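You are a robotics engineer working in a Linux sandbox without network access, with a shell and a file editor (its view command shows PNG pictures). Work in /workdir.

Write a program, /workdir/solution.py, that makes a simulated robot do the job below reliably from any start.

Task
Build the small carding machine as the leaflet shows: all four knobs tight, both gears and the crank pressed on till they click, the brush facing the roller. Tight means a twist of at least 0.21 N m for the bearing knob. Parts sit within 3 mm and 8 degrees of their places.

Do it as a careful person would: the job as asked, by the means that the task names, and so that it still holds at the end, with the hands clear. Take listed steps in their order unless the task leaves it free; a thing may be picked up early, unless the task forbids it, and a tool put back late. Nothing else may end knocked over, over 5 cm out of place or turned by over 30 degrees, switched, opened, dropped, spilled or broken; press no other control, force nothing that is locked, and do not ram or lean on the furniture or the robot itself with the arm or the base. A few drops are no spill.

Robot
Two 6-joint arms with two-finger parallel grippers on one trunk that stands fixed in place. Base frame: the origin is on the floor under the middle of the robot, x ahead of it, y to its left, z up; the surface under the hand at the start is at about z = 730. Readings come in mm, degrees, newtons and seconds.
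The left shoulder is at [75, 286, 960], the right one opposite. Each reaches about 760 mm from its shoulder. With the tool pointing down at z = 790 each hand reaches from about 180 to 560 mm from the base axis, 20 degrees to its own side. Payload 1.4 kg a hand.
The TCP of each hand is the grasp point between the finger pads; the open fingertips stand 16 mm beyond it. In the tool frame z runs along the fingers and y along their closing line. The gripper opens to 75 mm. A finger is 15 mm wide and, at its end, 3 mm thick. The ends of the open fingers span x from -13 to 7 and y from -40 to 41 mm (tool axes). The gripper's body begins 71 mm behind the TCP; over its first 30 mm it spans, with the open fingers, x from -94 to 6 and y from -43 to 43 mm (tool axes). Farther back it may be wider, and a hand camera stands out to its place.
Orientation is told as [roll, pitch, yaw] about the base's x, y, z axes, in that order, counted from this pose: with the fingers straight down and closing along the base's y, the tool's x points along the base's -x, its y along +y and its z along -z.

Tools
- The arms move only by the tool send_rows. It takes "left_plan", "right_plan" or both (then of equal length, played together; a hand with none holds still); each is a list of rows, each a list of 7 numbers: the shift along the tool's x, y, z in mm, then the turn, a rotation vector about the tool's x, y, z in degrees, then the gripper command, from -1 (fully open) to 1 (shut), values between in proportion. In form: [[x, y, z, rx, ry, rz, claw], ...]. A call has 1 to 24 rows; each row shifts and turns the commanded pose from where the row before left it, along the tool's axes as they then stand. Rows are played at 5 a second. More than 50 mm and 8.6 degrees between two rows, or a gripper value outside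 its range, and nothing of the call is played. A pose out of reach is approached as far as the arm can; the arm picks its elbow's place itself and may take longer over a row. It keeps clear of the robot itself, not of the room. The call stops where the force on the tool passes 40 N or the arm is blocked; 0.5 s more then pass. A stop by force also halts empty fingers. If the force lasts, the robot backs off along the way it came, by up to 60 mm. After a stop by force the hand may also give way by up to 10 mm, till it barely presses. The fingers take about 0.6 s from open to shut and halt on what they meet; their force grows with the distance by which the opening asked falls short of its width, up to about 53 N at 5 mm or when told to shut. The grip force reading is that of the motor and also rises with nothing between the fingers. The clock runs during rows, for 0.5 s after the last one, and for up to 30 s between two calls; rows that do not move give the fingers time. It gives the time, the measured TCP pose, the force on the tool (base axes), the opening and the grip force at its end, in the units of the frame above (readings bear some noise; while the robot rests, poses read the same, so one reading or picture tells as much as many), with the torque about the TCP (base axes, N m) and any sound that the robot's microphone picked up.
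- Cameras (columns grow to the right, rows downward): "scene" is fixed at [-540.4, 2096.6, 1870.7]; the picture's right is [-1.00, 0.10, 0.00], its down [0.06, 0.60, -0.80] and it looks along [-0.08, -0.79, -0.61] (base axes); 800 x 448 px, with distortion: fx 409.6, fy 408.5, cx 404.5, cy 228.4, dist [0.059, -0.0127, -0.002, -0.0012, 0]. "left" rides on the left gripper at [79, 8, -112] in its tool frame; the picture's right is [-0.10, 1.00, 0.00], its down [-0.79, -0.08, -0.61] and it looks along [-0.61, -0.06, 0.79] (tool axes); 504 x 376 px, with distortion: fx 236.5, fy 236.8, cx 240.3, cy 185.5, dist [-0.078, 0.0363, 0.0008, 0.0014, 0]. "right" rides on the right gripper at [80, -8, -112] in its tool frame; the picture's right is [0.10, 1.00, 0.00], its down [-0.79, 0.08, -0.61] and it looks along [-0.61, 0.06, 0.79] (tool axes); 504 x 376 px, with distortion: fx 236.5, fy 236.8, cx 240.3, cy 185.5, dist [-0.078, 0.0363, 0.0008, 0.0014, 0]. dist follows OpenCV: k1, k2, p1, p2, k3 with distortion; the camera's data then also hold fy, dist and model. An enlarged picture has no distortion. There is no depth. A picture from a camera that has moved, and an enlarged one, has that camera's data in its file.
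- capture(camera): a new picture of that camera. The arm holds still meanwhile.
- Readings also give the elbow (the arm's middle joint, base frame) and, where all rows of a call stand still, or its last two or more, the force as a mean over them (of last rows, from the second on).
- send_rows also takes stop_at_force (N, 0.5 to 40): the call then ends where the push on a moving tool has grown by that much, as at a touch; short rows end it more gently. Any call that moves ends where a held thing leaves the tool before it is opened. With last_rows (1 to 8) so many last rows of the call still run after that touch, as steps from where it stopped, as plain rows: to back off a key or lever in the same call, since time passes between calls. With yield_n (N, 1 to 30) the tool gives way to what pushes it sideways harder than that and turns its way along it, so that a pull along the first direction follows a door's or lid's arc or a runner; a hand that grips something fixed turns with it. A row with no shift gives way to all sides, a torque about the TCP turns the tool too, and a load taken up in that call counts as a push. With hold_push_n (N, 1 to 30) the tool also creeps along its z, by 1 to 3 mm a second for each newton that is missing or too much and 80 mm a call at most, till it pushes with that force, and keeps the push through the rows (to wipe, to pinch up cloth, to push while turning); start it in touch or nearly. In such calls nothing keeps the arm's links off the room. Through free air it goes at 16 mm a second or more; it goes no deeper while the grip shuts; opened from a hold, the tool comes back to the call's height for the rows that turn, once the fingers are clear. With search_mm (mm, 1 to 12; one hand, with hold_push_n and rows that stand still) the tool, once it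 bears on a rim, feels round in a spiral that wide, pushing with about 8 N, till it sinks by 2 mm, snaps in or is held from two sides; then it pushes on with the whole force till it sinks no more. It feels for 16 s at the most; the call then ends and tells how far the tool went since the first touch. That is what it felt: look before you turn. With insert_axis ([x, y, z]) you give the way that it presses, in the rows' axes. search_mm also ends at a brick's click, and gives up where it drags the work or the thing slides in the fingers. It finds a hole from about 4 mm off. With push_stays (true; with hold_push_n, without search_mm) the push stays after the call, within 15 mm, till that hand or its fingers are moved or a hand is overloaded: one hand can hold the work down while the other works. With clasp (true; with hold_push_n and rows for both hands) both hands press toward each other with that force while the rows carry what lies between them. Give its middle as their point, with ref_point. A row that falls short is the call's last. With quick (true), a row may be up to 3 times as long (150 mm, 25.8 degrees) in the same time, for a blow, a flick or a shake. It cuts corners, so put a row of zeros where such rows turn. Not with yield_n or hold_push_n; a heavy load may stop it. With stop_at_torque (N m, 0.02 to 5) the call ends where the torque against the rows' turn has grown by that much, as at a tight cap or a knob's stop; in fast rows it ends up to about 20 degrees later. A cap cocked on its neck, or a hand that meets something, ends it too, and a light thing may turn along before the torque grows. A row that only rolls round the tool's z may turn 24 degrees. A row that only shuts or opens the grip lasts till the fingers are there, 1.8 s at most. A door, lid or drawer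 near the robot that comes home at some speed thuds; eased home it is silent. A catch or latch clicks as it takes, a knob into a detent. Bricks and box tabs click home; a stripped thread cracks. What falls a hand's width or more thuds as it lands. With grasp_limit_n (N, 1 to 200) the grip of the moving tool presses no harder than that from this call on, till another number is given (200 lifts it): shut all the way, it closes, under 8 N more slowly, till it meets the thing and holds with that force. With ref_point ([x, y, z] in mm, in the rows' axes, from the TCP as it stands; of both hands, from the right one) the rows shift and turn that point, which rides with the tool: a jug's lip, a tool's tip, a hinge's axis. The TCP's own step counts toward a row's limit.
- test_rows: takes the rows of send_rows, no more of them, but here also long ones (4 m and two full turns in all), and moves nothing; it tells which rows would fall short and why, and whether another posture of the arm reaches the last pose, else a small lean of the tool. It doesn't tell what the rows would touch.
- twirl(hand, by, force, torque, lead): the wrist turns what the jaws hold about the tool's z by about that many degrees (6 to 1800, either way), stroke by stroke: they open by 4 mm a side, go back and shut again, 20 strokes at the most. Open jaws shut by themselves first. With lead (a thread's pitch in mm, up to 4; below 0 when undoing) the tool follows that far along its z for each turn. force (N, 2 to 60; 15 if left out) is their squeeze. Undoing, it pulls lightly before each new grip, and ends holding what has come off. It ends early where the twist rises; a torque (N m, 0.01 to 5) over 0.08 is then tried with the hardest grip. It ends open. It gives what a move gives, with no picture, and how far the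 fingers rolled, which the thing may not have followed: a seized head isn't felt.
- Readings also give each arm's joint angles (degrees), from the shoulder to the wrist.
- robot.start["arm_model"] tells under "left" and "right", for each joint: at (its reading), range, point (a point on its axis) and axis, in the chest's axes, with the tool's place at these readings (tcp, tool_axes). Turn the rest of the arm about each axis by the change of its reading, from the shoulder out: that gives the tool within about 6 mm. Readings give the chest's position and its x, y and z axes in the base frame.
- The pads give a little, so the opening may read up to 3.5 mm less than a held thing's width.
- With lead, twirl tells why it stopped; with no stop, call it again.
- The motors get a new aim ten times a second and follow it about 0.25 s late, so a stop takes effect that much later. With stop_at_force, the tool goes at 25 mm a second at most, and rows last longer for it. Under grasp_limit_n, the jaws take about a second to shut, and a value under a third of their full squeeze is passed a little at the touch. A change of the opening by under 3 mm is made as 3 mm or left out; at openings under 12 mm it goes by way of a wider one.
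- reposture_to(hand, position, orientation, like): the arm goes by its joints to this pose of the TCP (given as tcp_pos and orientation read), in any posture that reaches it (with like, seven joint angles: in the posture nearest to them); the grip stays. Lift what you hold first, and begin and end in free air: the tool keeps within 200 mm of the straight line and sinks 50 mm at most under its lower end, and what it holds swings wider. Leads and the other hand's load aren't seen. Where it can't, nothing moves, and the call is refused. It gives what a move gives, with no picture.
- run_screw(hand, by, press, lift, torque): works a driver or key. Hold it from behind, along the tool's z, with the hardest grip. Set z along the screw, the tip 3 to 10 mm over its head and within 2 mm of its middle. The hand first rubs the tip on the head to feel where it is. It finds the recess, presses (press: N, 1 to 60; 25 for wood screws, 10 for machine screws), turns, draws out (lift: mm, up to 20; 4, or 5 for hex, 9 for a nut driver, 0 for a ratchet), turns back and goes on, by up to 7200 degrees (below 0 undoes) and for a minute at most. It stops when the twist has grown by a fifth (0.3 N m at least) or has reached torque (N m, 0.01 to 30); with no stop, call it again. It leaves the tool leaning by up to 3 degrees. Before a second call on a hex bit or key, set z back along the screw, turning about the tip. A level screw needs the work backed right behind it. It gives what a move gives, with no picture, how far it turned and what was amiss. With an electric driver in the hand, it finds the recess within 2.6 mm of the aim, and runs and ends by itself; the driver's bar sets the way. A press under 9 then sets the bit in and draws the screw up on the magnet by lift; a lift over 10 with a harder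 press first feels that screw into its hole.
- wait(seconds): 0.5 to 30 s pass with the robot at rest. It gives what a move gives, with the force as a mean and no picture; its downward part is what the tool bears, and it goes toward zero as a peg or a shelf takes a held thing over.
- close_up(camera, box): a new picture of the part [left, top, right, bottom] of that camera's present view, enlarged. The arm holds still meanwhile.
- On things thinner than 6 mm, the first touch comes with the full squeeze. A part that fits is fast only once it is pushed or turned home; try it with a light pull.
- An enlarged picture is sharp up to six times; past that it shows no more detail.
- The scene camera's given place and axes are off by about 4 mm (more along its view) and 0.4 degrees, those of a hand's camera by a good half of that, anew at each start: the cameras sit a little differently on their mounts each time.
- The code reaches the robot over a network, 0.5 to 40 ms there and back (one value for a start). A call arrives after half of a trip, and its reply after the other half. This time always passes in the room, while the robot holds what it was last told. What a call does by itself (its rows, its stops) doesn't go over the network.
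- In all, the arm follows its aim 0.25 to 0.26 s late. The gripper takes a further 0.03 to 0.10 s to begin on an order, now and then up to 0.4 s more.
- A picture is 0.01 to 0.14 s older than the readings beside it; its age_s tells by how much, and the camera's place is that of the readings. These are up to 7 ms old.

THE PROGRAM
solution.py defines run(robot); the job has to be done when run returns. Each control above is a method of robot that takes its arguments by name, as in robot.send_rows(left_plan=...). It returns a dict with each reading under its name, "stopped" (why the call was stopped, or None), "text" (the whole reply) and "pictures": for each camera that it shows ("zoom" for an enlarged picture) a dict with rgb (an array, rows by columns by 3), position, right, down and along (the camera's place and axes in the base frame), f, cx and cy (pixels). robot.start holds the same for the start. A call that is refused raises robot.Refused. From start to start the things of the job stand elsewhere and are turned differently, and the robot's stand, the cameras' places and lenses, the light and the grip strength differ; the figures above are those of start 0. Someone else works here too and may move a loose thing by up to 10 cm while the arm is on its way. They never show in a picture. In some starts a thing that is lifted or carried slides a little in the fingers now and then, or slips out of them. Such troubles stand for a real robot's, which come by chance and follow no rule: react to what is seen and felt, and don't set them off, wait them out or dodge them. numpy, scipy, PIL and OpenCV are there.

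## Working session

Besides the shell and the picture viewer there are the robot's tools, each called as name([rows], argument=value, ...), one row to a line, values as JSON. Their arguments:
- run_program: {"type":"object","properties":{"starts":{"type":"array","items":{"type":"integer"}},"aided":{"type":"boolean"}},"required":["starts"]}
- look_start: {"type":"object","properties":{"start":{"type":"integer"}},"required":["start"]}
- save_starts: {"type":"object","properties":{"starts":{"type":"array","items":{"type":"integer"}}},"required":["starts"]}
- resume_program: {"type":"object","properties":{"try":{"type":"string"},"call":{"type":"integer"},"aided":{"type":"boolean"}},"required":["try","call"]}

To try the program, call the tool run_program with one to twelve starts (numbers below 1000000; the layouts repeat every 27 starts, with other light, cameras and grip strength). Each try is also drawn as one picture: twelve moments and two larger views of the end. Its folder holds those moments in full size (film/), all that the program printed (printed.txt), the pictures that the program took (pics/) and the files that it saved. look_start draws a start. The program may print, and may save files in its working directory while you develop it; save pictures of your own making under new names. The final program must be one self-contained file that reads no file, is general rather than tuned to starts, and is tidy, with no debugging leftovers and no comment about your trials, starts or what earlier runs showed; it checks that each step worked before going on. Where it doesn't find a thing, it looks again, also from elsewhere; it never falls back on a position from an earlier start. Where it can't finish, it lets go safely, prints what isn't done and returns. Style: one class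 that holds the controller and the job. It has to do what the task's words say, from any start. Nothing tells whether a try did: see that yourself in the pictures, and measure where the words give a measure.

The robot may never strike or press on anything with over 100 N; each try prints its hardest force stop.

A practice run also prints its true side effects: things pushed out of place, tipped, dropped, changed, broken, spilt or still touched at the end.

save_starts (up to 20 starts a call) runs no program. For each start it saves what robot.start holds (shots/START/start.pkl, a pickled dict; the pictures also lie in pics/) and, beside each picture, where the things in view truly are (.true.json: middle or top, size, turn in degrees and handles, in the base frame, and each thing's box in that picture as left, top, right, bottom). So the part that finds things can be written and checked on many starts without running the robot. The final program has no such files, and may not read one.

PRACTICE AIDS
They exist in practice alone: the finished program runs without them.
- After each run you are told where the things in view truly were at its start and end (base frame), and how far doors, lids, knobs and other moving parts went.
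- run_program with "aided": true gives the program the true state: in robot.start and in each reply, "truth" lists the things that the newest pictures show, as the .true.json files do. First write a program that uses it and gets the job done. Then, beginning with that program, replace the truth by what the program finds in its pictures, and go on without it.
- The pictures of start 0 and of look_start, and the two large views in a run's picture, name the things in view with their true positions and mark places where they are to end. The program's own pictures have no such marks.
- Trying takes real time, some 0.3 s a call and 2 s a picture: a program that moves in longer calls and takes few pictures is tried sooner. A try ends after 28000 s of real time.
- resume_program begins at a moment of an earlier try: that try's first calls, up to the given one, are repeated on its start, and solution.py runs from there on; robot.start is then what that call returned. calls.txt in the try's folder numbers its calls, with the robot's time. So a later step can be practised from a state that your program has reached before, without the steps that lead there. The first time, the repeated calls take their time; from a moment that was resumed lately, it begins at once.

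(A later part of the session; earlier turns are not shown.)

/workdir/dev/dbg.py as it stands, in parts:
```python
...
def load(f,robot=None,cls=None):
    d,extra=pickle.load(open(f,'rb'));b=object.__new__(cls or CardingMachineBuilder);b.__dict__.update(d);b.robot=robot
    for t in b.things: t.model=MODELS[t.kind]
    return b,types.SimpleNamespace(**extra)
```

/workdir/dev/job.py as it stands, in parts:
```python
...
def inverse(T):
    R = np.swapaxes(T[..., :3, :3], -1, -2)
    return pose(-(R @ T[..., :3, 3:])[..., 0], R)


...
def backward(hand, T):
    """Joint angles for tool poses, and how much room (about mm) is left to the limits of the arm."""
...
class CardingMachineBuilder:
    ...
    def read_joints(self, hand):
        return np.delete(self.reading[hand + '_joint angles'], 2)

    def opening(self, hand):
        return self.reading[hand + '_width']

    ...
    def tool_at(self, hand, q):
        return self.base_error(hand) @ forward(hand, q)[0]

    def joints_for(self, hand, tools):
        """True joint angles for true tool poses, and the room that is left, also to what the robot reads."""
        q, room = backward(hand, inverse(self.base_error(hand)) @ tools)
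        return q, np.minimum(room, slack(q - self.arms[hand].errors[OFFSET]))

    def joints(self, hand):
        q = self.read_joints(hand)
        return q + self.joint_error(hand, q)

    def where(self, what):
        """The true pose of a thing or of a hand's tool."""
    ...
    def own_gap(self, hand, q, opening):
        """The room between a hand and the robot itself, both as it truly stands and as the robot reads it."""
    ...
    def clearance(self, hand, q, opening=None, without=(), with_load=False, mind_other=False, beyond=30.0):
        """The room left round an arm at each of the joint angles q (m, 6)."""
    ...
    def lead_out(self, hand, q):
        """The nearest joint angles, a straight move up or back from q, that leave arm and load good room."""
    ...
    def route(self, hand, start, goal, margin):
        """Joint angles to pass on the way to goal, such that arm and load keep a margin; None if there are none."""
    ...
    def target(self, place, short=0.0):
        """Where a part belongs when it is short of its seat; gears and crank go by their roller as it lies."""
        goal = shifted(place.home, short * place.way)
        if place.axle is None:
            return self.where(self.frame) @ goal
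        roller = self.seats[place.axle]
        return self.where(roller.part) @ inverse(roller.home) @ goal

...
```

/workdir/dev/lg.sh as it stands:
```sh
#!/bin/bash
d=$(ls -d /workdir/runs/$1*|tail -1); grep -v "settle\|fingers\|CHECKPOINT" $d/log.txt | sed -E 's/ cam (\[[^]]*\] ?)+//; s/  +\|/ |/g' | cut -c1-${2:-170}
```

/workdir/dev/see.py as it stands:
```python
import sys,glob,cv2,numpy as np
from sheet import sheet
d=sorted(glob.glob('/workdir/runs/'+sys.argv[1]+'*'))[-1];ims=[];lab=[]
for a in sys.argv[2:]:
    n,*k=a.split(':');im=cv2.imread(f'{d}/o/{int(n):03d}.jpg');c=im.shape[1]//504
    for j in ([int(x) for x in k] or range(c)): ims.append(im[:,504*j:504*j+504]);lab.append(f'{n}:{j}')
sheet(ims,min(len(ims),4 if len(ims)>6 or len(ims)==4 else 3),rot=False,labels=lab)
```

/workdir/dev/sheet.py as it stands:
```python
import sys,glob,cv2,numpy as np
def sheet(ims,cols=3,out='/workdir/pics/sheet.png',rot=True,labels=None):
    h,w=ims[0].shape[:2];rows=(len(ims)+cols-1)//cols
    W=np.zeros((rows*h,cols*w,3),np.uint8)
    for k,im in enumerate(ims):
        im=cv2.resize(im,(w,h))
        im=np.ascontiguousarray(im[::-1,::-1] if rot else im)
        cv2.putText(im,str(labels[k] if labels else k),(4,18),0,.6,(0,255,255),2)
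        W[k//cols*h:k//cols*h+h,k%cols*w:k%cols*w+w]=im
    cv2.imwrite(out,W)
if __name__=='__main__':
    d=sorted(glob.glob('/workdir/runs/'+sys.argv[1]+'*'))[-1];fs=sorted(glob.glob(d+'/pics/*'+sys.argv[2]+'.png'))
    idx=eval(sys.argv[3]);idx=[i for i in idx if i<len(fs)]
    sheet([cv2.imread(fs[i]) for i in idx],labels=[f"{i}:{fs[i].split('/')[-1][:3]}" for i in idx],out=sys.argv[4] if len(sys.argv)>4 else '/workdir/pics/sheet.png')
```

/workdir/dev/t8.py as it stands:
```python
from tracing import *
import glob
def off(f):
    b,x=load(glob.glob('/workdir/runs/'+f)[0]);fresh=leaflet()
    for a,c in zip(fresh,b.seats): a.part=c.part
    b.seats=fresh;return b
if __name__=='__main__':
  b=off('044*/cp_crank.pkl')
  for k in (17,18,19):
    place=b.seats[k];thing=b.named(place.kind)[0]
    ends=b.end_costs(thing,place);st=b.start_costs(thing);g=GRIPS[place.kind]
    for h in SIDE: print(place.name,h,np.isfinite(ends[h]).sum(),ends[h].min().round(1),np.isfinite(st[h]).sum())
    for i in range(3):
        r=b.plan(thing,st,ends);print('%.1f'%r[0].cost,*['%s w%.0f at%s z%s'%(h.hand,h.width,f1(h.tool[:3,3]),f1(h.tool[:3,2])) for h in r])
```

View /workdir/pics/sheet.png

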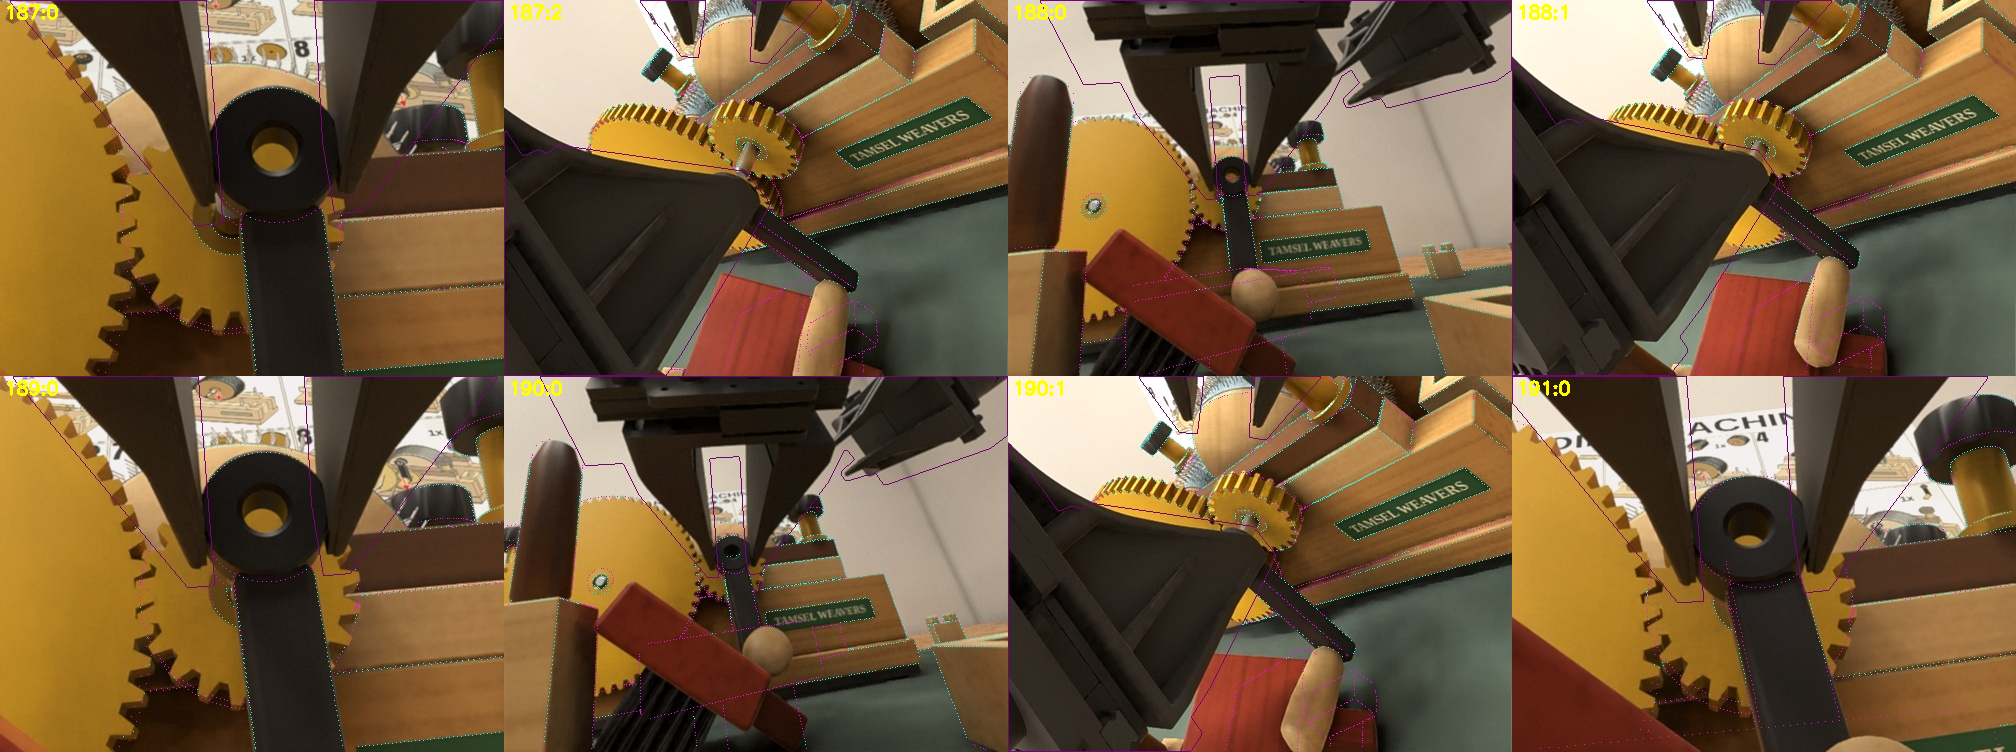

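```bash
cd /workdir && grep "find brush" runs/048_start*/log.txt | cut -c1-160; dev/lg.sh 048_start5 200 | awk '$1>=50 && $1<=260' | grep -v "real \|offset" | head -100
```

```text
runs/048_start0/log.txt:  20    27  find brush True 0.84 [459.0 20.2 766.0] up [0.5 0.5 -0.8]
runs/048_start0/log.txt:  57   124    find brush True 0.76 [459.2 20.5 766.6] up [0.4 0.4 -0.8]
runs/048_start12/log.txt:  20    28  find brush True 0.71 [490.0 -84.7 763.1] up [0.6 0.8 0.0]
runs/048_start3/log.txt:  20    26  find brush True 0.81 [511.9 -82.8 758.5] up [-0.3 1.0 0.0]
runs/048_start5/log.txt:  20    24  find brush True 0.82 [540.9 -60.9 758.1] up [1.0 0.1 -0.0]
runs/048_start5/log.txt:  95   186    find brush True 0.75 [540.9 -60.5 758.4] up [1.0 0.1 -0.0]
  51   106   > release chute bench
  53   108  > inspect chute
  56   111   look#18 l| frame 0.00/0 | chute 0.97/271 [0.3 0.2 -0.1 0.2 0.6 0.0]
  58   114   look#19 l| frame 0.97/60 | chute 0.96/307 [0.1 -0.0 -0.0 0.0 -0.4 -0.1]
  58   114   find chute True 0.97 [476.5 79.9 749.0] up [0.0 0.0 1.0]
  58   114  plan chute 7.9 left at[-24.0 29.1 26.3] z[-0.0 -0.3 -0.9]
  58   114  > grasp chute
  63   125   look#20 l| frame 0.97/25 | chute 0.77/216 [0.3 -0.1 0.4 -0.2 -1.1 -0.1]
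  66   127   look#21 l| frame 0.99/26 | chute 0.79/192 [-0.2 0.2 -0.2 0.3 0.8 0.2]
  71   131   look#22 l| frame 1.00/29 | chute 0.90/143 [-0.2 0.1 0.1 -0.0 0.1 -0.1]
  71   131  plan chute 3.6 left at[-24.0 29.0 25.4] z[-0.0 -0.3 -0.9]
  71   131  > engage chute feed chute
  71   131   TROUBLE there is no clear way for the left arm
  71   131  > recover
  73   142   > find_frame
  75   146    look#23 r| frame 0.90/329 | chute 0.00/0 [-0.0 0.0 -0.0 -0.0 0.0 -0.0]
  77   149    look#24 r| frame 0.91/473 | chute 0.00/0 [0.0 0.0 -0.0 -0.0 0.0 -0.0]
  77   149    frame at [0.1 -0.1 -0.1 0.0 -0.1 -0.0]
  78   149  look#25 l| frame 0.88/91 | chute 0.97/135 [0.1 0.0 0.2 0.1 -0.1 0.1]
  78   149  plan chute 4.2 left at[-24.1 29.0 25.6] z[0.0 -0.3 -0.9]
  78   149  > engage chute feed chute
  79   156   TROUBLE there is no clear way for the left arm
  79   156  > recover
  79   156   > find_frame
  81   161    look#26 r| frame 0.86/481 | chute 0.00/0 [-0.0 -0.0 -0.0 0.0 0.0 -0.0]
  83   164    look#27 r| frame 0.94/328 | chute 0.00/0 [0.0 0.0 -0.0 0.0 0.0 -0.0]
  83   164    frame at [0.0 -0.1 -0.1 0.0 -0.1 -0.0]
  83   164   > put_down chute
  85   170    look#28 l| frame 0.00/0 | chute 0.96/141 [0.2 0.0 -0.1 -0.1 0.2 -0.1]
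  87   172    > release chute bench
  89   175  > relocate brush
  89   175   > inspect brush
  93   184    look#29 l| frame 0.88/117 | brush 0.79/197 [-0.1 0.0 0.0 -0.1 -0.0 0.0]
  95   186    look#30 l| frame 0.83/71 | brush 0.75/190 [-0.0 -0.0 0.1 -0.0 0.0 0.0]
  95   186    find brush True 0.75 [540.9 -60.5 758.4] up [1.0 0.1 -0.0]
  95   186   > grasp brush
 100   195    look#31 l| frame 0.89/190 | brush 0.71/121 [-0.6 0.1 0.6 -0.8 -0.1 -1.0]
 103   197    look#32 l| frame 0.87/121 | brush 0.50/119 [0.0 0.1 -0.2 0.3 -0.0 -0.2]
 107   202    look#33 l| frame 0.90/263 | brush 0.64/74 [0.3 0.5 -0.7 0.0 -0.2 0.4]
 107   202   > put_down brush
 111   207    look#34 l| frame 0.91/100 | brush 0.66/87 [1.2 0.1 -2.7 -0.5 1.3 -0.5]
 113   210    > release brush bench
 115   212  > relocate knob
 115   212   > inspect knob
 119   220    look#35 r| frame 0.84/221 | knob 0.75/93 [0.1 -0.1 -0.0 -0.2 -0.0 0.4]
 121   224    look#36 r| frame 0.74/134 | knob 0.75/95 [-0.0 0.1 0.1 0.0 -0.2 -8.2]
 121   224    find knob True 0.79 [545.7 -198.4 756.0] up [0.0 0.0 1.0]
 121   224   > grasp knob
 126   234    look#37 r| frame 0.86/155 | knob 0.85/87 [-0.1 -0.0 0.1 0.3 0.2 0.1]
 129   236    look#38 r| frame 0.83/129 | knob 0.76/86 [-0.0 0.0 -0.1 -0.3 -0.0 0.2]
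 133   239    look#39 r| frame 0.95/111 | knob 0.88/74 [-0.0 0.0 -0.2 -0.1 -0.4 0.1]
 133   239   > put_down knob
 137   245    look#40 r| frame 0.88/39 | knob 0.90/76 [0.0 0.2 -0.1 -0.2 -0.2 0.1]
 139   248    > release knob bench
 141   250  > drag
 141   250   stud [-40.0 -108.0 0.0] way [-37.6 -4.9 -0.0] left at [-51.3 -108.0 92.1] z [0.9 0.0 -0.3] y [0.0 1.0 0.0]
 145   256   look#41 l| bench 0.90/41 [0.2 -0.3 0.1 0.0 0.0 -0.0] | frame 0.89/233 
 147   257   look#42 l| bench 0.89/40 [0.0 -0.1 0.0 0.0 0.0 -0.0] | frame 0.85/235 
 150   262   drawn; left [-5.1 -2.6 0.4 -0.0 0.2 -0.4] effort [1.8 0.3 0.7 2.7 -2.2 0.2] F [8.8 0.5 0.2]
 151   263   drawn; left [-4.2 -2.0 0.2 0.0 0.1 -0.2] effort [2.3 0.3 0.8 2.9 -3.1 0.4] F [9.7 -1.2 -0.9]
 152   264   drawn; left [-3.1 -1.6 0.6 0.0 -0.0 -0.2] effort [2.7 0.4 0.9 3.2 -3.8 0.5] F [10.4 2.4 0.4]
 155   267  > find_frame
 157   270   look#43 l| bench 0.88/63 [0.0 -0.0 -0.0 -0.0 -0.0 -0.0] | frame 0.98/408 
 160   275   look#44 r| bench 0.83/69 [0.0 -0.0 -0.0 0.0 -0.0 0.0] | frame 0.89/550 
 160   275   frame at [-18.9 -3.1 -0.1 -0.0 -0.2 -6.2]
 160   275  > drag
 160   275   stud [-40.0 108.0 0.0] way [-75.3 -5.6 -0.1] right at [-50.6 104.1 92.1] z [0.9 0.3 -0.3] y [-0.3 0.9 0.0]
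 165   288   look#45 r| bench 0.79/39 [0.1 0.2 0.1 -0.0 0.0 0.0] | frame 0.87/172 
 167   289   look#46 r| bench 0.76/37 [0.0 0.0 0.0 -0.0 0.0 0.0] | frame 0.90/182 
 170   296   drawn; left [-1.0 -1.6 0.4 0.1 0.0 -1.0] effort [1.8 0.3 0.8 2.9 -2.3 0.2] F [7.6 1.0 0.4]
 173   300  > find_frame
 175   302   look#47 l| bench 0.93/115 [-0.1 -0.0 0.0 -0.0 -0.0 0.0] | frame 0.84/426 
 177   306   look#48 r| bench 0.89/240 [0.0 0.0 -0.0 0.0 0.0 0.0] | frame 0.89/474 
 177   306   frame at [-58.9 1.3 -0.1 0.0 -0.2 9.7]
 177   306  > drag
 177   306   stud [-40.0 -108.0 0.0] way [11.1 2.4 0.0] left at [-50.4 -108.0 94.0] z [0.9 0.0 -0.5] y [0.0 1.0 0.0]
 182   316   look#49 l| bench 0.94/64 [0.0 -0.1 0.0 0.0 0.0 -0.0] | frame 0.82/263 
 184   317   look#50 l| bench 0.90/53 [-0.0 -0.0 0.0 0.0 -0.0 -0.0] | frame 0.86/271 
 188   321   drawn; left [1.0 1.3 -0.3 0.2 -0.1 0.1] effort [-1.9 -0.3 -0.6 -3.1 3.2 -0.1] F [-7.1 3.0 0.6]
 191   325  > find_frame
 194   328   look#51 l| bench 0.88/150 [-0.0 0.0 0.0 0.0 0.0 0.0] | frame 0.93/385 
 196   331   look#52 r| bench 0.83/232 [0.0 -0.1 -0.0 0.0 0.0 -0.0] | frame 0.90/502 
 196   331   frame at [-54.2 1.3 -0.0 0.0 -0.2 11.2]
 196   331  > drag
 196   331   stud [-40.0 108.0 0.0] way [-7.5 -1.7 -0.0] right at [-51.8 108.0 90.1] z [1.0 0.0 -0.2] y [0.0 1.0 0.0]
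 201   342   look#53 r| bench 0.79/55 [-0.1 -0.1 -0.2 0.0 -0.0 -0.0] | frame 0.83/175 
 203   343   look#54 r| bench 0.76/56 [-0.0 -0.0 0.0 -0.0 0.0 -0.0] | frame 0.82/175 
 207   347   drawn; left [-1.8 -3.2 0.2 -0.4 0.2 -0.5] effort [1.5 0.4 0.9 2.3 -0.4 -0.1] F [7.0 2.5 0.3]
 210   351  > find_frame
 212   353   look#55 l| bench 0.89/192 [-0.0 -0.0 0.0 0.0 0.0 0.0] | frame 0.93/364 
 215   360   look#56 r| bench 0.89/240 [0.0 -0.0 0.1 -0.0 0.0 0.0] | frame 0.92/477 
 215   360   frame at [-55.2 1.2 -0.0 0.0 -0.2 11.7]
 215   360  > inspect chute
 217   366   look#57 l| frame 0.00/0 | chute 0.95/404 [0.2 1.2 -0.2 0.4 -0.2 -0.7]
 219   370   look#58 l| frame 0.00/0 | chute 0.95/290 [0.1 -0.2 0.4 0.4 0.1 -0.3]
 219   370   find chute True 0.96 [585.5 348.6 749.2] up [-0.0 0.0 1.0]
 219   370  plan chute 3.2 left at[0.0 27.0 21.7] z[0.0 -0.5 -0.9]
 219   370  > grasp chute
 224   378   look#59 l| frame 0.92/5 | chute 0.95/231 [-0.1 0.1 0.3 0.1 0.3 -0.3]
 230   382   look#60 l| frame 1.00/3 | chute 0.95/205 [0.0 0.1 0.0 0.2 -0.0 -0.0]
```

```bash
cd /workdir && dev/lg.sh 048_start5 200 | awk '$1>=20 && $1<=52' | grep -v "real \|offset" | head -40; cd dev; cat > t16.py <<'EOF'
from t8 import *
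b=off('048_start5/cp_t2.pkl');hand='left';thing=b.arms[hand].load;place=b.seats[0]
goal,room=b.joints_for(hand,b.target(place,place.entry+HOVER)@inverse(thing.local));start=b.joints(hand)
print(start,goal,room)
ends=b.lead_out(hand,start),b.lead_out(hand,goal)
for q in (start,goal,*ends): print(q,b.tool_at(hand,q)[:3,3],b.clearance(hand,q[None],with_load=True,mind_other=True),b.clearance(hand,q[None]),b.own_gap(hand,q[None],b.opening(hand)))
for m in (22,11): print(CardingMachineBuilder.route(b,hand,*ends,m))
EOF
python3 t16.py
```

```text
  20    24  look#8 r| frame 0.00/0 
  20    24  find chute True 0.88 [485.1 74.7 749.2] up [-0.0 -0.0 1.0]
  20    24  find brush True 0.82 [540.9 -60.9 758.1] up [1.0 0.1 -0.0]
  20    24  find block True 0.98 [511.0 408.2 751.7] up [-0.0 0.0 1.0]
  20    24  find block True 0.86 [394.6 309.3 751.1] up [-0.0 -0.0 1.0]
  20    24  find cap True 0.97 [543.6 -387.9 745.1] up [0.0 0.0 1.0]
  20    24  find cap True 0.95 [607.9 -423.2 744.5] up [-0.0 0.0 1.0]
  20    24  find knob True 0.91 [545.8 -198.4 755.9] up [0.0 -0.0 1.0]
  20    24  find knob True 0.92 [403.9 -10.0 756.2] up [0.0 0.0 1.0]
  20    24  find knob True 0.96 [519.1 216.7 755.8] up [-0.0 -0.0 1.0]
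  20    24  find knob True 0.90 [411.8 102.5 756.6] up [0.0 0.0 1.0]
  20    24 > mount feed chute
  20    24  > relocate chute
  20    24   > inspect chute
  22    56    look#9 l| frame 0.00/0 | chute 0.99/527 [-0.4 -0.2 0.1 0.0 0.4 0.2]
  24    58    look#10 l| frame 0.00/0 | chute 0.87/398 [0.3 -0.3 -0.0 0.0 -0.1 0.0]
  24    58    find chute True 0.89 [484.9 74.3 749.3] up [0.0 -0.0 1.0]
  24    58   > grasp chute
  29    68    look#11 l| frame 0.92/57 | chute 0.95/201 [0.3 0.7 0.2 0.0 0.7 -0.2]
  33    72    look#12 l| frame 0.89/52 | chute 0.95/208 [0.2 0.2 0.1 -0.3 -0.4 0.1]
  37    75    look#13 l| frame 0.87/68 | chute 0.91/163 [0.4 0.1 -0.1 -0.2 -0.1 -0.5]
  37    75   > put_down chute
  37    75    TROUBLE there is no free spot for the chute
  37    75  > recover
  40    84   > find_frame
  42    87    look#14 r| frame 0.91/485 | chute 0.00/0 [-0.0 0.0 -0.0 0.0 -0.0 0.0]
  44    90    look#15 r| frame 0.94/333 | chute 0.00/0 [0.0 -0.0 -0.0 -0.0 0.0 0.0]
  44    90    frame at [0.0 -0.2 -0.0 0.0 -0.1 -0.0]
  45    90  look#16 l| frame 0.95/111 | chute 0.86/159 [-0.1 0.0 0.1 0.1 0.1 0.1]
  45    90  plan chute NONE
  45    90  > put_down chute
  49   103   look#17 l| frame 0.94/64 | chute 0.90/162 [-0.5 0.2 0.0 -0.3 -0.1 0.0]
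  51   106   > release chute bench
[ 25.12  40.39  97.63  39.59 109.55  81.92] [  8.84  61.22  44.75  70.81  69.88 -80.59] 18.492380823103826
[ 25.12  40.39  97.63  39.59 109.55  81.92] [433.51 142.07 774.5 ] [9.54] [14.19] [46.]
[  8.84  61.22  44.75  70.81  69.88 -80.59] [562.88 205.77 833.78] [5.83] [16.44] [46.]
[ 25.88  36.74  95.66  45.47 109.58  82.73] [430.59 137.33 806.02] [25.46] [26.3] [46.]
[  8.22  60.92  41.92  74.18  69.84 -81.26] [562.82 211.26 848.8 ] [11.08] [27.71] [46.]
None
None
```

```bash
cd /workdir && grep -v CHECKP runs/048_start3/log.txt | sed -E 's/ cam (\[[^]]*\] ?)+//; s/  +\|/ |/g' | awk '$1>=1166 && $1<=1290' | grep -v "real\|offset" | cut -c1-170 | head -90; python3 dev/see.py 048_start3 198 199 211 214 215
```

```text
1166  1693   look#209 r| frame 0.00/0 | crank 0.80/37 [-0.7 0.9 4.7 0.1 -4.3 1.1]
1166  1693  plan crank 11.4 right at[10.1 0.3 32.4] z[-1.0 -0.0 -0.1] left at[-8.4 0.0 -10.0] z[0.6 0.0 0.8]
1166  1693  > hand_over crank
1169  1704   > grasp crank
1170  1704    fingers left 33 -> 33.0
1179  1715    settle left 7 miss [-5.9 5.4 -35.8]
1181  1715    look#210 lr| frame 0.81/119 | crank 0.86/54 [-0.2 -0.5 -0.3 -0.3 0.6 -0.8]
1188  1722    settle left 7 miss [-4.9 4.9 -29.9]
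1190  1722    look#211 lr| frame 0.80/103 | crank 0.88/37 [0.1 -0.0 0.0 -0.3 -0.0 -0.2]
1197  1728    settle left 7 miss [-4.5 3.8 -27.5]
1198  1729    fingers left 0 -> 0.0
1199  1730    fingers left 33 -> 33.0
1200  1731    TROUBLE the grip on the crank missed
1200  1731  > recover
1202  1740   > find_frame
1204  1742    look#212 l| frame 0.89/240 | crank 0.00/0 [0.0 -0.0 0.0 -0.0 -0.0 -0.0]
1206  1746    look#213 l| frame 0.86/211 | crank 0.00/0 [-0.0 0.0 -0.0 0.0 0.0 0.0]
1206  1746    frame at [-0.2 -0.2 0.0 0.0 -0.2 -0.1]
1206  1746  > inspect crank
1208  1759   look#214 l| frame 0.00/0 | crank 0.56/65 [0.8 -0.2 -2.3 -0.3 1.8 -0.5]
1210  1761   look#215 l| frame 0.00/0 | crank 0.57/58 [0.1 0.0 -0.4 -0.3 0.5 0.2]
1210  1761   find crank True 0.78 [421.5 -371.3 986.0] up [1.0 0.0 0.2]
1210  1761  plan crank 11.8 right at[8.4 0.0 28.6] z[-0.9 0.0 0.3] left at[-10.0 0.0 -8.4] z[0.8 0.0 0.6]
1210  1761  > grasp crank
1211       ODD send_rows {'heard': 'thud'}
1211  1764   fingers right 23 -> 22.8
1214  1768   settle right 1 miss [1.0 -1.4 1.6]
1215  1768   look#216 r| frame 0.88/145 | crank 0.01/93 [0.0 0.0 0.0 0.0 0.0 0.0]
1215  1768   TROUBLE the crank is not where it was
1215  1768  > recover
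1218  1776   fingers right 23 -> 22.8
1219  1777   > find_frame
1221  1779    look#217 l| frame 0.90/246 | crank 0.00/0 [0.0 0.0 0.0 0.0 0.0 0.0]
1223  1782    look#218 r| frame 0.90/301 | crank 0.00/0 [0.0 0.0 0.0 0.0 0.0 0.0]
1223  1782    frame at [-0.1 -0.1 -0.0 0.0 -0.2 -0.1]
1223  1782  > inspect crank
1225  1792   mistrust right
1225  1792   look#219 r| frame 0.00/0 | crank 0.03/92 [0.0 0.0 0.0 0.0 0.0 0.0]
1227  1795   mistrust right
1227  1795   look#220 r| frame 0.00/0 | crank 0.02/132 [0.0 0.0 0.0 0.0 0.0 0.0]
1227  1795   find crank True 0.71 [367.8 -360.1 745.9] up [0.9 0.5 0.1]
1227  1795  plan crank 15.3 right at[-31.7 9.8 55.5] z[0.2 -1.0 0.0] left at[-11.3 0.0 -6.5] z[0.9 0.0 0.5]
1227  1795  > grasp crank
1228  1798   fingers right 26 -> 25.8
1230  1803   settle right 0 miss [1.3 -1.7 3.2]
1231  1803   look#221 r| frame 0.00/0 | crank 0.69/117 [0.5 -0.8 -0.3 -0.4 1.4 0.9]
1234  1806   settle right 3 miss [0.8 -0.2 0.1]
1235  1806   look#222 r| frame 0.00/0 | crank 0.61/121 [0.1 0.0 -0.4 -0.2 0.3 0.0]
1236  1807   settle right 1 miss [-0.7 0.2 -0.5]
1237  1808   fingers right 0 -> 15.0
1239  1809   look#223 r| frame 0.00/0 | crank 0.69/101 [0.8 0.4 -0.1 0.0 -1.9 0.3]
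1239  1809  plan crank 11.3 right at[-31.9 8.0 55.3] z[0.2 -1.0 0.0] left at[-10.0 0.0 -8.4] z[0.8 0.0 0.6]
1239  1809  > hand_over crank
1244  1829   > grasp crank
1245  1830    fingers left 33 -> 33.0
1254  1838    settle left 7 miss [1.5 9.2 -4.6]
1256  1838    look#224 lr| frame 0.80/120 | crank 0.74/188 [-0.2 0.1 0.5 -0.5 0.4 0.5]
1263  1845    settle left 7 miss [-0.4 8.0 -6.7]
1265  1845    look#225 lr| frame 0.82/133 | crank 0.70/147 [0.0 0.1 -0.3 0.2 1.9 -0.0]
1272  1852    settle left 7 miss [1.1 9.2 -7.7]
1273  1852    fingers left 0 -> 0.0
1274  1854    fingers left 33 -> 33.0
1275  1855    TROUBLE the grip on the crank missed
1275  1855  TROUBLE the crank could not be fitted
1275  1855 > clear_away
1279  1861  > put_down crank
1282  1870   look#226 r| frame 0.72/204 | crank 0.79/86 [1.1 0.1 1.2 -0.4 0.8 -0.2]
1283  1872   settle right 1 miss [-0.2 -2.3 2.4]
1284  1873   > release crank bench
1285  1874    fingers right 26 -> 26.2
```

View /workdir/pics/sheet.png

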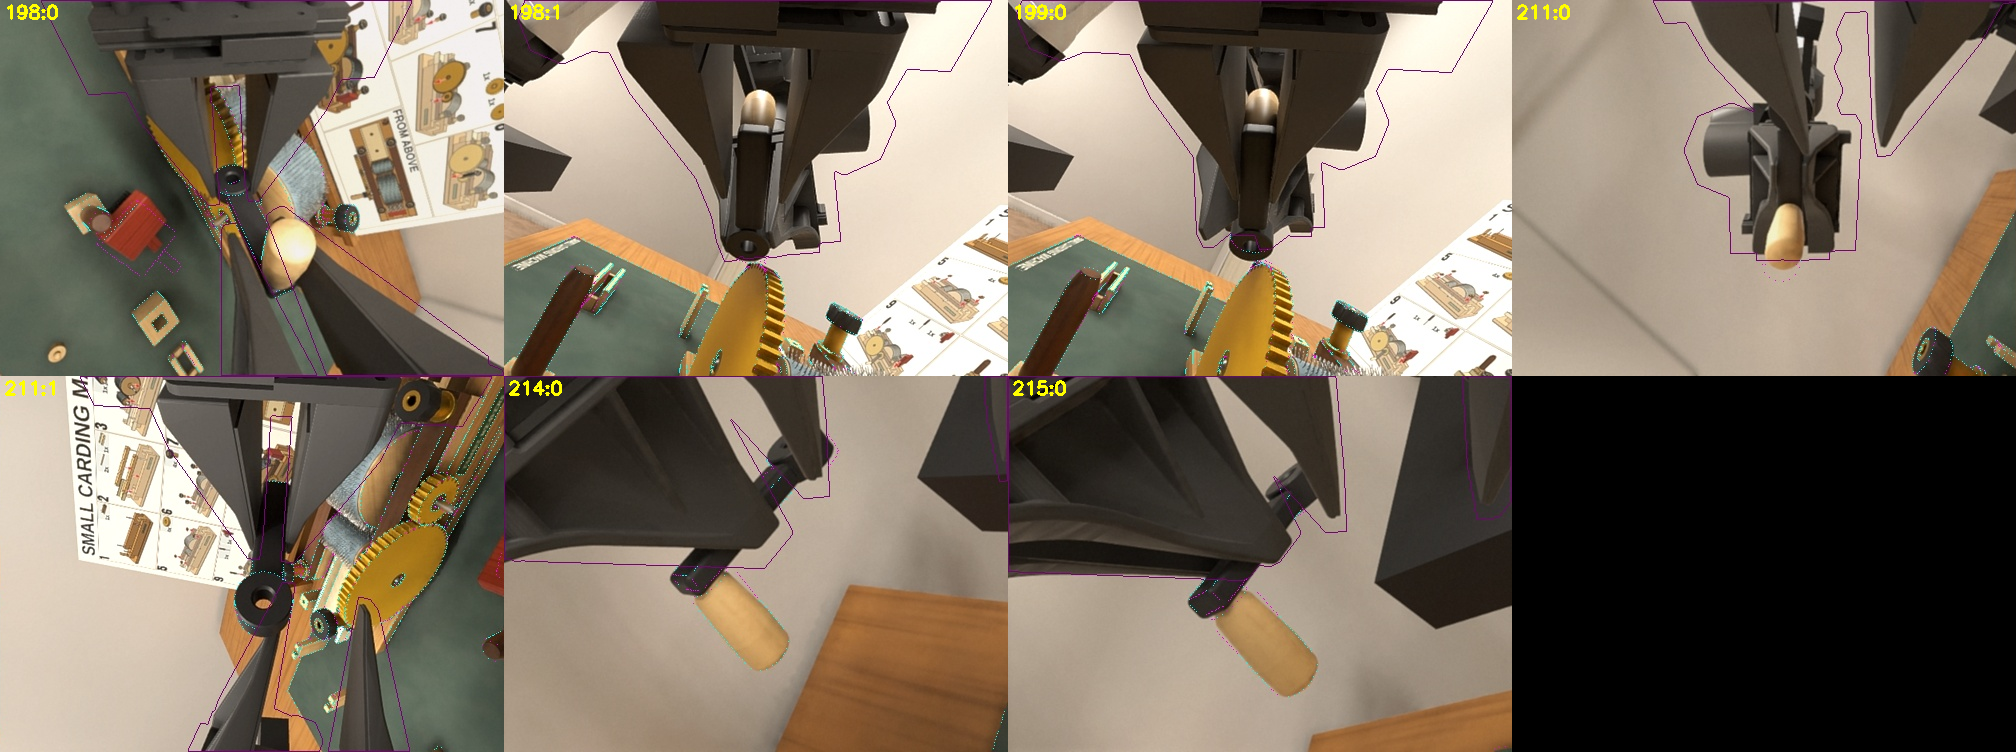

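```bash
cd /workdir/dev; grep -n "CHECKPOINT t" ../runs/048_start3/log.txt; cat > t16.py <<'EOF'
from t8 import *
for n in (4,6):
    b=off('048_start3/cp_t%d.pkl'%n)
    for hand in SIDE:
        q=b.joints(hand);print(n,hand,'true',q,'read',b.read_joints(hand),'aim',backward(hand,b.arms[hand].aim)[0],'sag',b.arms[hand].sag,b.where(hand)[:3,3],b.where(hand)[:3,2],b.clearance(hand,q[None]),b.own_gap(hand,q[None],33),b.reading[hand+'_ft_force'])
EOF
python3 t16.py; sed -n '1177,1180p;1252,1255p' ../runs/048_start3/calls.txt | cut -c1-300; python3 -c "
import pickle;s=pickle.load(open('/workdir/shots/0/start.pkl','rb'));print([ (j['range']) for j in s['arm_model']['left']['joints']] if 'joints' in s['arm_model']['left'] else s['arm_model']['left'])"
```

```text
186: 254   303   CHECKPOINT t1
725:1007  1447   CHECKPOINT t2
774:1109  1592   CHECKPOINT t3
804:1134  1640    CHECKPOINT t4
846:1200  1731    CHECKPOINT t5
866:1215  1768   CHECKPOINT t6
904:1275  1855    CHECKPOINT t7
906:1275  1855  CHECKPOINT t8
4 left true [ 18.56  20.61 115.04  24.64  55.13  80.41] read [ 18.6  20.2 114.3  22.9  56.   81.2] aim [ 18.58  17.99 116.26  16.9   50.03  82.67] sag [0. 0. 0. 0. 0. 0.] [388.02  55.25 901.03] [ 0.09 -0.63 -0.77] [14.74] [46.] [-3.0, 0.6, -1.5]
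4 right true [ 34.81   5.13 138.41 -24.97  62.53 -37.02] read [ 35.    4.8 138.3 -25.5  62.4 -38.6] aim [ 35.46   5.18 137.9  -25.82  63.54 -38.57] sag [ 0.36  0.52 -0.1  -0.9   0.48  0.2 ] [374.63 -14.74 922.1 ] [ 0.38  0.82 -0.42] [30.] [46.] [-0.1, -0.5, -0.2]
6 left true [ 63.44  37.03  56.9   49.37  63.42 -96.25] read [ 63.4  36.5  56.1  47.6  64.4 -95.3] aim [ 64.01  27.69  63.69  41.74  62.85 -95.77] sag [0. 0. 0. 0. 0. 0.] [ 289.94 -231.02 1022.88] [-0.15 -0.67 -0.72] [30.] [46.] [-1.4, 1.1, -0.3]
6 right true [ -7.83 -36.57 118.98  64.61  86.27  -8.19] read [ -7.6 -36.7 118.9  64.1  86.   -9.8] aim [ -7.   -37.49 119.66  63.66  86.45  -9.11] sag [0. 0. 0. 0. 0. 0.] [ 243.6  -322.92 1040.5 ] [ 0.56 -0.01 -0.83] [30.] [38.91] [-0.4, -0.8, -1.9]
1177 1713.5 s send_rows
1178 1714.2 s send_rows
1179 1714.9 s send_rows
1180 1715.0 s close_up
1252 1836.6 s send_rows
1253 1837.3 s send_rows
1254 1838.0 s send_rows
1255 1838.1 s close_up
{'at': [43.32, 15.88, 0.0, 80.54, 83.49, 89.84, 43.26], 'range': [[-148.0, 173.0], [-88.0, 118.0], [0.0, 0.0], [2.0, 175.0], [-88.0, 88.0], [2.0, 178.0], [-118.0, 118.0]], 'point': [[60.0, 300.0, -40.9], [74.5, 286.3, 0.0], [74.5, 286.3, 0.0], [127.1, 236.7, 253.9], [309.1, 65.0, 286.2], [337.9, 37.9, 212.2], [309.2, 64.9, 176.9]], 'axis': [[0.0, 0.0, -1.0], [0.6861, 0.7275, 0.0], [0.0, 0.0, 0.0], [0.6861, 0.7275, 0.0], [0.6861, 0.7275, 0.0], [0.7275, -0.6861, 0.0016], [0.0007, 0.0031, 1.0]], 'slides': [False, False, False, False, False, False, False], 'tcp': [265.1, 64.5, 45.9], 'tool_axes': [[-1.0, 0.0011, 0.0007], [0.0011, 1.0, -0.0031], [-0.0007, -0.0031, -1.0]]}
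```

```bash
cd /workdir; grep -h "out of reach" runs/04[0-9]*/log.txt | cut -c1-600 | head -8; grep -rh "commanded pose" runs/*/log.txt runs/*/printed.txt 2>/dev/null | cut -c1-420 | sort | uniq | head -8; sed -n '1106,1112p' runs/048_start3/calls.txt
```

```text
1081  1548    STOP left  F [0.2 -0.8 0.1] [0.5 -0.3 0.7] ['left hand out of reach, approached as far as the arm can: row 3 (row 3: the arm would meet the other arm; short by 3.0 mm and 0.0 degrees)'] q [13.2 14.7 155.4 -2.2 140.6 77.9]
 722   912   STOP right  F [1.2 -0.1 -0.6] [4.3 1.9 -2.1] ['right hand out of reach, approached as far as the arm can: row 8 (row 8: the arm would meet the other arm; short by 0.0 mm and 4.0 degrees)'] q [37.4 36.0 91.1 13.5 126.5 31.2]
 727   918   STOP right  F [0.5 -0.3 0.2] [-2.9 -3.4 -0.7] ['right hand out of reach, approached as far as the arm can: row 8 (row 8: the arm would meet the other arm; short by 0.0 mm and 4.0 degrees)'] q [37.5 36.3 90.8 14.0 126.8 32.4]
 733   925   STOP right  F [0.9 -0.8 0.4] [1.8 0.4 -1.4] ['right hand out of reach, approached as far as the arm can: row 8 (row 8: the arm would meet the other arm; short by 1.0 mm and 6.0 degrees)'] q [36.9 36.1 91.2 13.8 124.4 30.6]
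 738   931   STOP right  F [1.3 0.0 0.2] [-0.8 -2.7 -0.7] ['right hand out of reach, approached as far as the arm can: row 8 (row 8: the arm would meet the other arm; short by 1.0 mm and 7.0 degrees)'] q [36.7 36.0 91.2 13.4 123.6 29.0]
 744   938   STOP right  F [0.4 0.7 0.2] [-5.9 -3.7 1.7] ['right hand out of reach, approached as far as the arm can: row 8 (row 8: the arm would meet the other arm; short by 1.0 mm and 8.0 degrees)'] q [36.7 35.9 91.4 13.2 123.2 27.5]
 750   945   STOP right  F [2.1 -0.2 0.0] [3.4 1.5 -0.9] ['right hand out of reach, approached as far as the arm can: row 8 (row 8: the arm would meet the other arm; short by 0.0 mm and 4.0 degrees)'] q [37.4 36.7 92.9 10.6 126.1 30.6]
 755   952   STOP right  F [0.1 0.1 0.1] [-0.6 0.8 0.9] ['right hand out of reach, approached as far as the arm can: row 9 (row 9: the arm would meet the other arm; short by 2.0 mm and 15.0 degrees)'] q [37.4 36.0 90.9 14.4 127.3 33.8]
 134   236   STOP left row 5 (left hand): the held thing left the tool; the commanded pose i F [1.6 0.8 -1.0] [0.4 -0.2 -1.1]  q [1.3 6.1 109.7 63.5 69.9 -91.8]
 201   265   STOP left row 4 (left hand): the held thing left the tool; the commanded pose i F [2.0 0.6 -0.8] [1.2 -0.4 1.0]  q [4.1 49.3 71.1 52.2 34.1 -77.5]
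 361   394   STOP right stopped in row 4 (right hand): the held thing left the tool; the commanded pose is now the measured one None right joints allow a turn about the tool's z of: [130.0, -110.0] stopped in row 4 (right hand): the held thing left the tool; the commanded pose is now the measured one q [41.3 48.5 54.8 55.8 66.4 -41.2] [5.5 27.0 107.9 15.7 81.9 -11.8]
 678   848 STOP left stopped in row 18 (left hand): the torque grew by the amount asked; the commanded pose is now the measured one None left joints allow a turn about the tool's z of: [40.0, -200.0] stopped in row 18 (left hand): the torque grew by the amount asked; the commanded pose is now the measured one q [23.0 41.7 70.7 74.5 69.4 -109.5] [23.0 35.5 79.8 60.7 69.6 -77.4]
 720   860   STOP left stopped in row 13 (left hand): the torque grew by the amount asked; the commanded pose is now the measured one None  q [21.5 39.4 79.4 35.1 89.7 -0.4]
 840  1060   STOP right stopped in row 5 (right hand): the torque grew by the amount asked; the commanded pose is now the measured one None  q [20.7 50.5 56.7 59.0 74.6 -40.0]
 913  1204   STOP left stopped in row 13 (left hand): the torque grew by the amount asked; the commanded pose is now the measured one None  q [23.7 50.9 57.2 73.3 88.8 13.9]
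 989  1341   STOP right stopped in row 14 (right hand): the torque grew by the amount asked; the commanded pose is now the measured one None  q [28.2 50.8 56.4 73.9 88.6 -17.1]
1106 1589.6 s close_up
1107 1589.6 s close_up
1108 1591.6 s send_rows
1109 1592.3 s send_rows
1110 1598.5 s send_rows
1111 1600.5 s send_rows
1112 1603.5 s send_rows
```

```bash
cd /workdir; cat > solution.py <<'EOF'
import numpy as np
def show(tag,r):
    print(tag,r['right_tcp_pos'],r['right_orientation'],r['stopped'],[l for l in r['text'].split('\n') if l and not l.startswith(('left_','right_','chest','time'))])
def run(robot):
    show('start',robot.start)
    r=robot.send_rows(right_plan=[[-40,0,0,0,0,0,-1]]*10);show('out',r)
    for i in range(3):
        r=robot.send_rows(right_plan=[[30,0,0,0,0,0,-1]]);show('back30',r)
    r=robot.send_rows(right_plan=[[40,0,0,0,0,0,-1]]*4);show('back160',r)
    r=robot.send_rows(right_plan=[[0,30,0,0,0,0,-1]]*10);show('toward other',r)
    for i in range(3):
        r=robot.send_rows(right_plan=[[0,-30,0,0,0,0,-1]]);show('back30',r)
    r=robot.reposture_to(hand='right',position=r['right_tcp_pos'],orientation=r['right_orientation'],like=r['right_joint angles']);show('repost',r);print(r['time_s'])
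    r=robot.reposture_to(hand='right',position=r['right_tcp_pos'],orientation=r['right_orientation'],like=r['right_joint angles']);show('repost',r);print(r['time_s'])
    r=robot.send_rows(right_plan=[[0,-30,0,0,0,0,-1]]);show('back30',r)
EOF
```

```text
(no output)
```

run_program(starts=[0])

```text
start 0: the program ran to its end; ended at 11 s after 12 calls; force stops 0; side effects: none; picture: runs/049_start0/film.png
truly, at the start (base frame, mm): feed chute middle [385.0, 249.0, 749.0], turned -92.0 degrees; bearing block middle [606.0, 329.0, 747.0], turned -8.0 degrees; bearing cap middle [502.0, -372.0, 746.0], turned 3.0 degrees; brass washer middle [410.0, -120.0, 749.0], turned -90.0 degrees; brass washer middle [410.0, -170.0, 749.0], turned -90.0 degrees; bearing block middle [620.0, 430.0, 739.0], turned 0.0 degrees; bearing cap middle [505.0, -477.0, 744.0], turned 173.0 degrees; brass washer middle [410.0, -220.0, 749.0], turned -90.0 degrees; brass washer middle [410.0, -270.0, 749.0], turned -90.0 degrees; large carding roller middle [617.0, 227.0, 798.0], turned -90.0 degrees; small carding roller middle [624.0, -293.0, 768.0], turned -90.0 degrees; packer brush middle [459.0, 21.0, 766.0], turned 46.0 degrees; batt pick middle [485.0, -25.0, 793.0], turned -90.0 degrees; bearing knob middle [512.0, 207.0, 755.0], turned -162.0 degrees; bearing knob middle [360.0, 92.0, 746.0], turned 125.0 degrees; bearing knob middle [364.0, -141.0, 746.0], turned 175.0 degrees
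truly, at the end (base frame, mm): feed chute middle [385.0, 249.0, 749.0], turned -92.0 degrees; bearing block middle [606.0, 329.0, 747.0], turned -8.0 degrees; bearing cap middle [502.0, -372.0, 746.0], turned 3.0 degrees; brass washer middle [410.0, -120.0, 749.0], turned -90.0 degrees; brass washer middle [410.0, -170.0, 749.0], turned -90.0 degrees; bearing block middle [620.0, 430.0, 739.0], turned 0.0 degrees; bearing cap middle [505.0, -477.0, 744.0], turned 173.0 degrees; brass washer middle [410.0, -220.0, 749.0], turned -90.0 degrees; brass washer middle [410.0, -270.0, 749.0], turned -90.0 degrees; large carding roller middle [617.0, 227.0, 798.0], turned -90.0 degrees; small carding roller middle [624.0, -293.0, 768.0], turned -90.0 degrees; packer brush middle [459.0, 21.0, 766.0], turned 46.0 degrees; batt pick middle [485.0, -25.0, 793.0], turned -90.0 degrees; bearing knob middle [360.0, 92.0, 746.0], turned 125.0 degrees; bearing knob middle [364.0, -141.0, 746.0], turned 175.0 degrees; bearing knob middle [527.0, -204.0, 755.0], turned -112.0 degrees
start [322.6, -224.7, 1012.0] [-0.1, 0.8, -0.1] None []
out [380.2, -224.8, 1009.7] [0.0, 0.6, -0.2] None ['right hand out of reach, approached as far as the arm can: row 2 (row 2: joint 4 at its end (1 is at the shoulder); short by 20.0 mm and 0.0 degrees)', "right joints allow a turn about the tool's z of: [110.0, -130.0]"]
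back30 [353.5, -225.3, 1008.7] [0.0, 0.6, -0.1] None ["right joints allow a turn about the tool's z of: [110.0, -140.0]"]
back30 [323.1, -224.7, 1009.5] [0.0, 0.6, 0.0] None ["right joints allow a turn about the tool's z of: [110.0, -140.0]"]
back30 [292.7, -225.3, 1010.2] [0.0, 0.5, 0.0] None ["right joints allow a turn about the tool's z of: [100.0, -140.0]"]
back160 [154.8, -224.6, 1009.1] [0.4, 0.1, 0.0] None ['right hand out of reach, approached as far as the arm can: row 4 (row 4: joint 4 at its end (1 is at the shoulder); short by 21.0 mm and 0.0 degrees)', "right joints allow a turn about the tool's z of: [0.0, -80.0]"]
toward other [153.0, 25.1, 1011.3] [0.5, 0.5, -0.2] None ['right hand out of reach, approached as far as the arm can: row 9 (row 9: the arm would meet the other arm; short by 20.0 mm and 0.0 degrees)', "right joints allow a turn about the tool's z of: [50.0, 0.0]"]
back30 [151.8, -2.9, 1010.5] [0.3, 0.6, -0.2] None ["right joints allow a turn about the tool's z of: [50.0, -190.0]"]
back30 [152.1, -32.9, 1010.8] [0.4, 0.6, -0.2] None ["right joints allow a turn about the tool's z of: [50.0, -190.0]"]
back30 [151.8, -63.1, 1009.7] [0.4, 0.5, -0.2] None ["right joints allow a turn about the tool's z of: [50.0, -190.0]"]
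repost [151.3, -62.9, 1009.9] [0.4, 0.6, -0.1] None []
9.4
repost [151.2, -62.9, 1009.9] [0.4, 0.6, -0.1] None []
10.1
back30 [151.0, -91.4, 1009.6] [0.5, 0.5, -0.1] None ["right joints allow a turn about the tool's z of: [60.0, -190.0]"]
```

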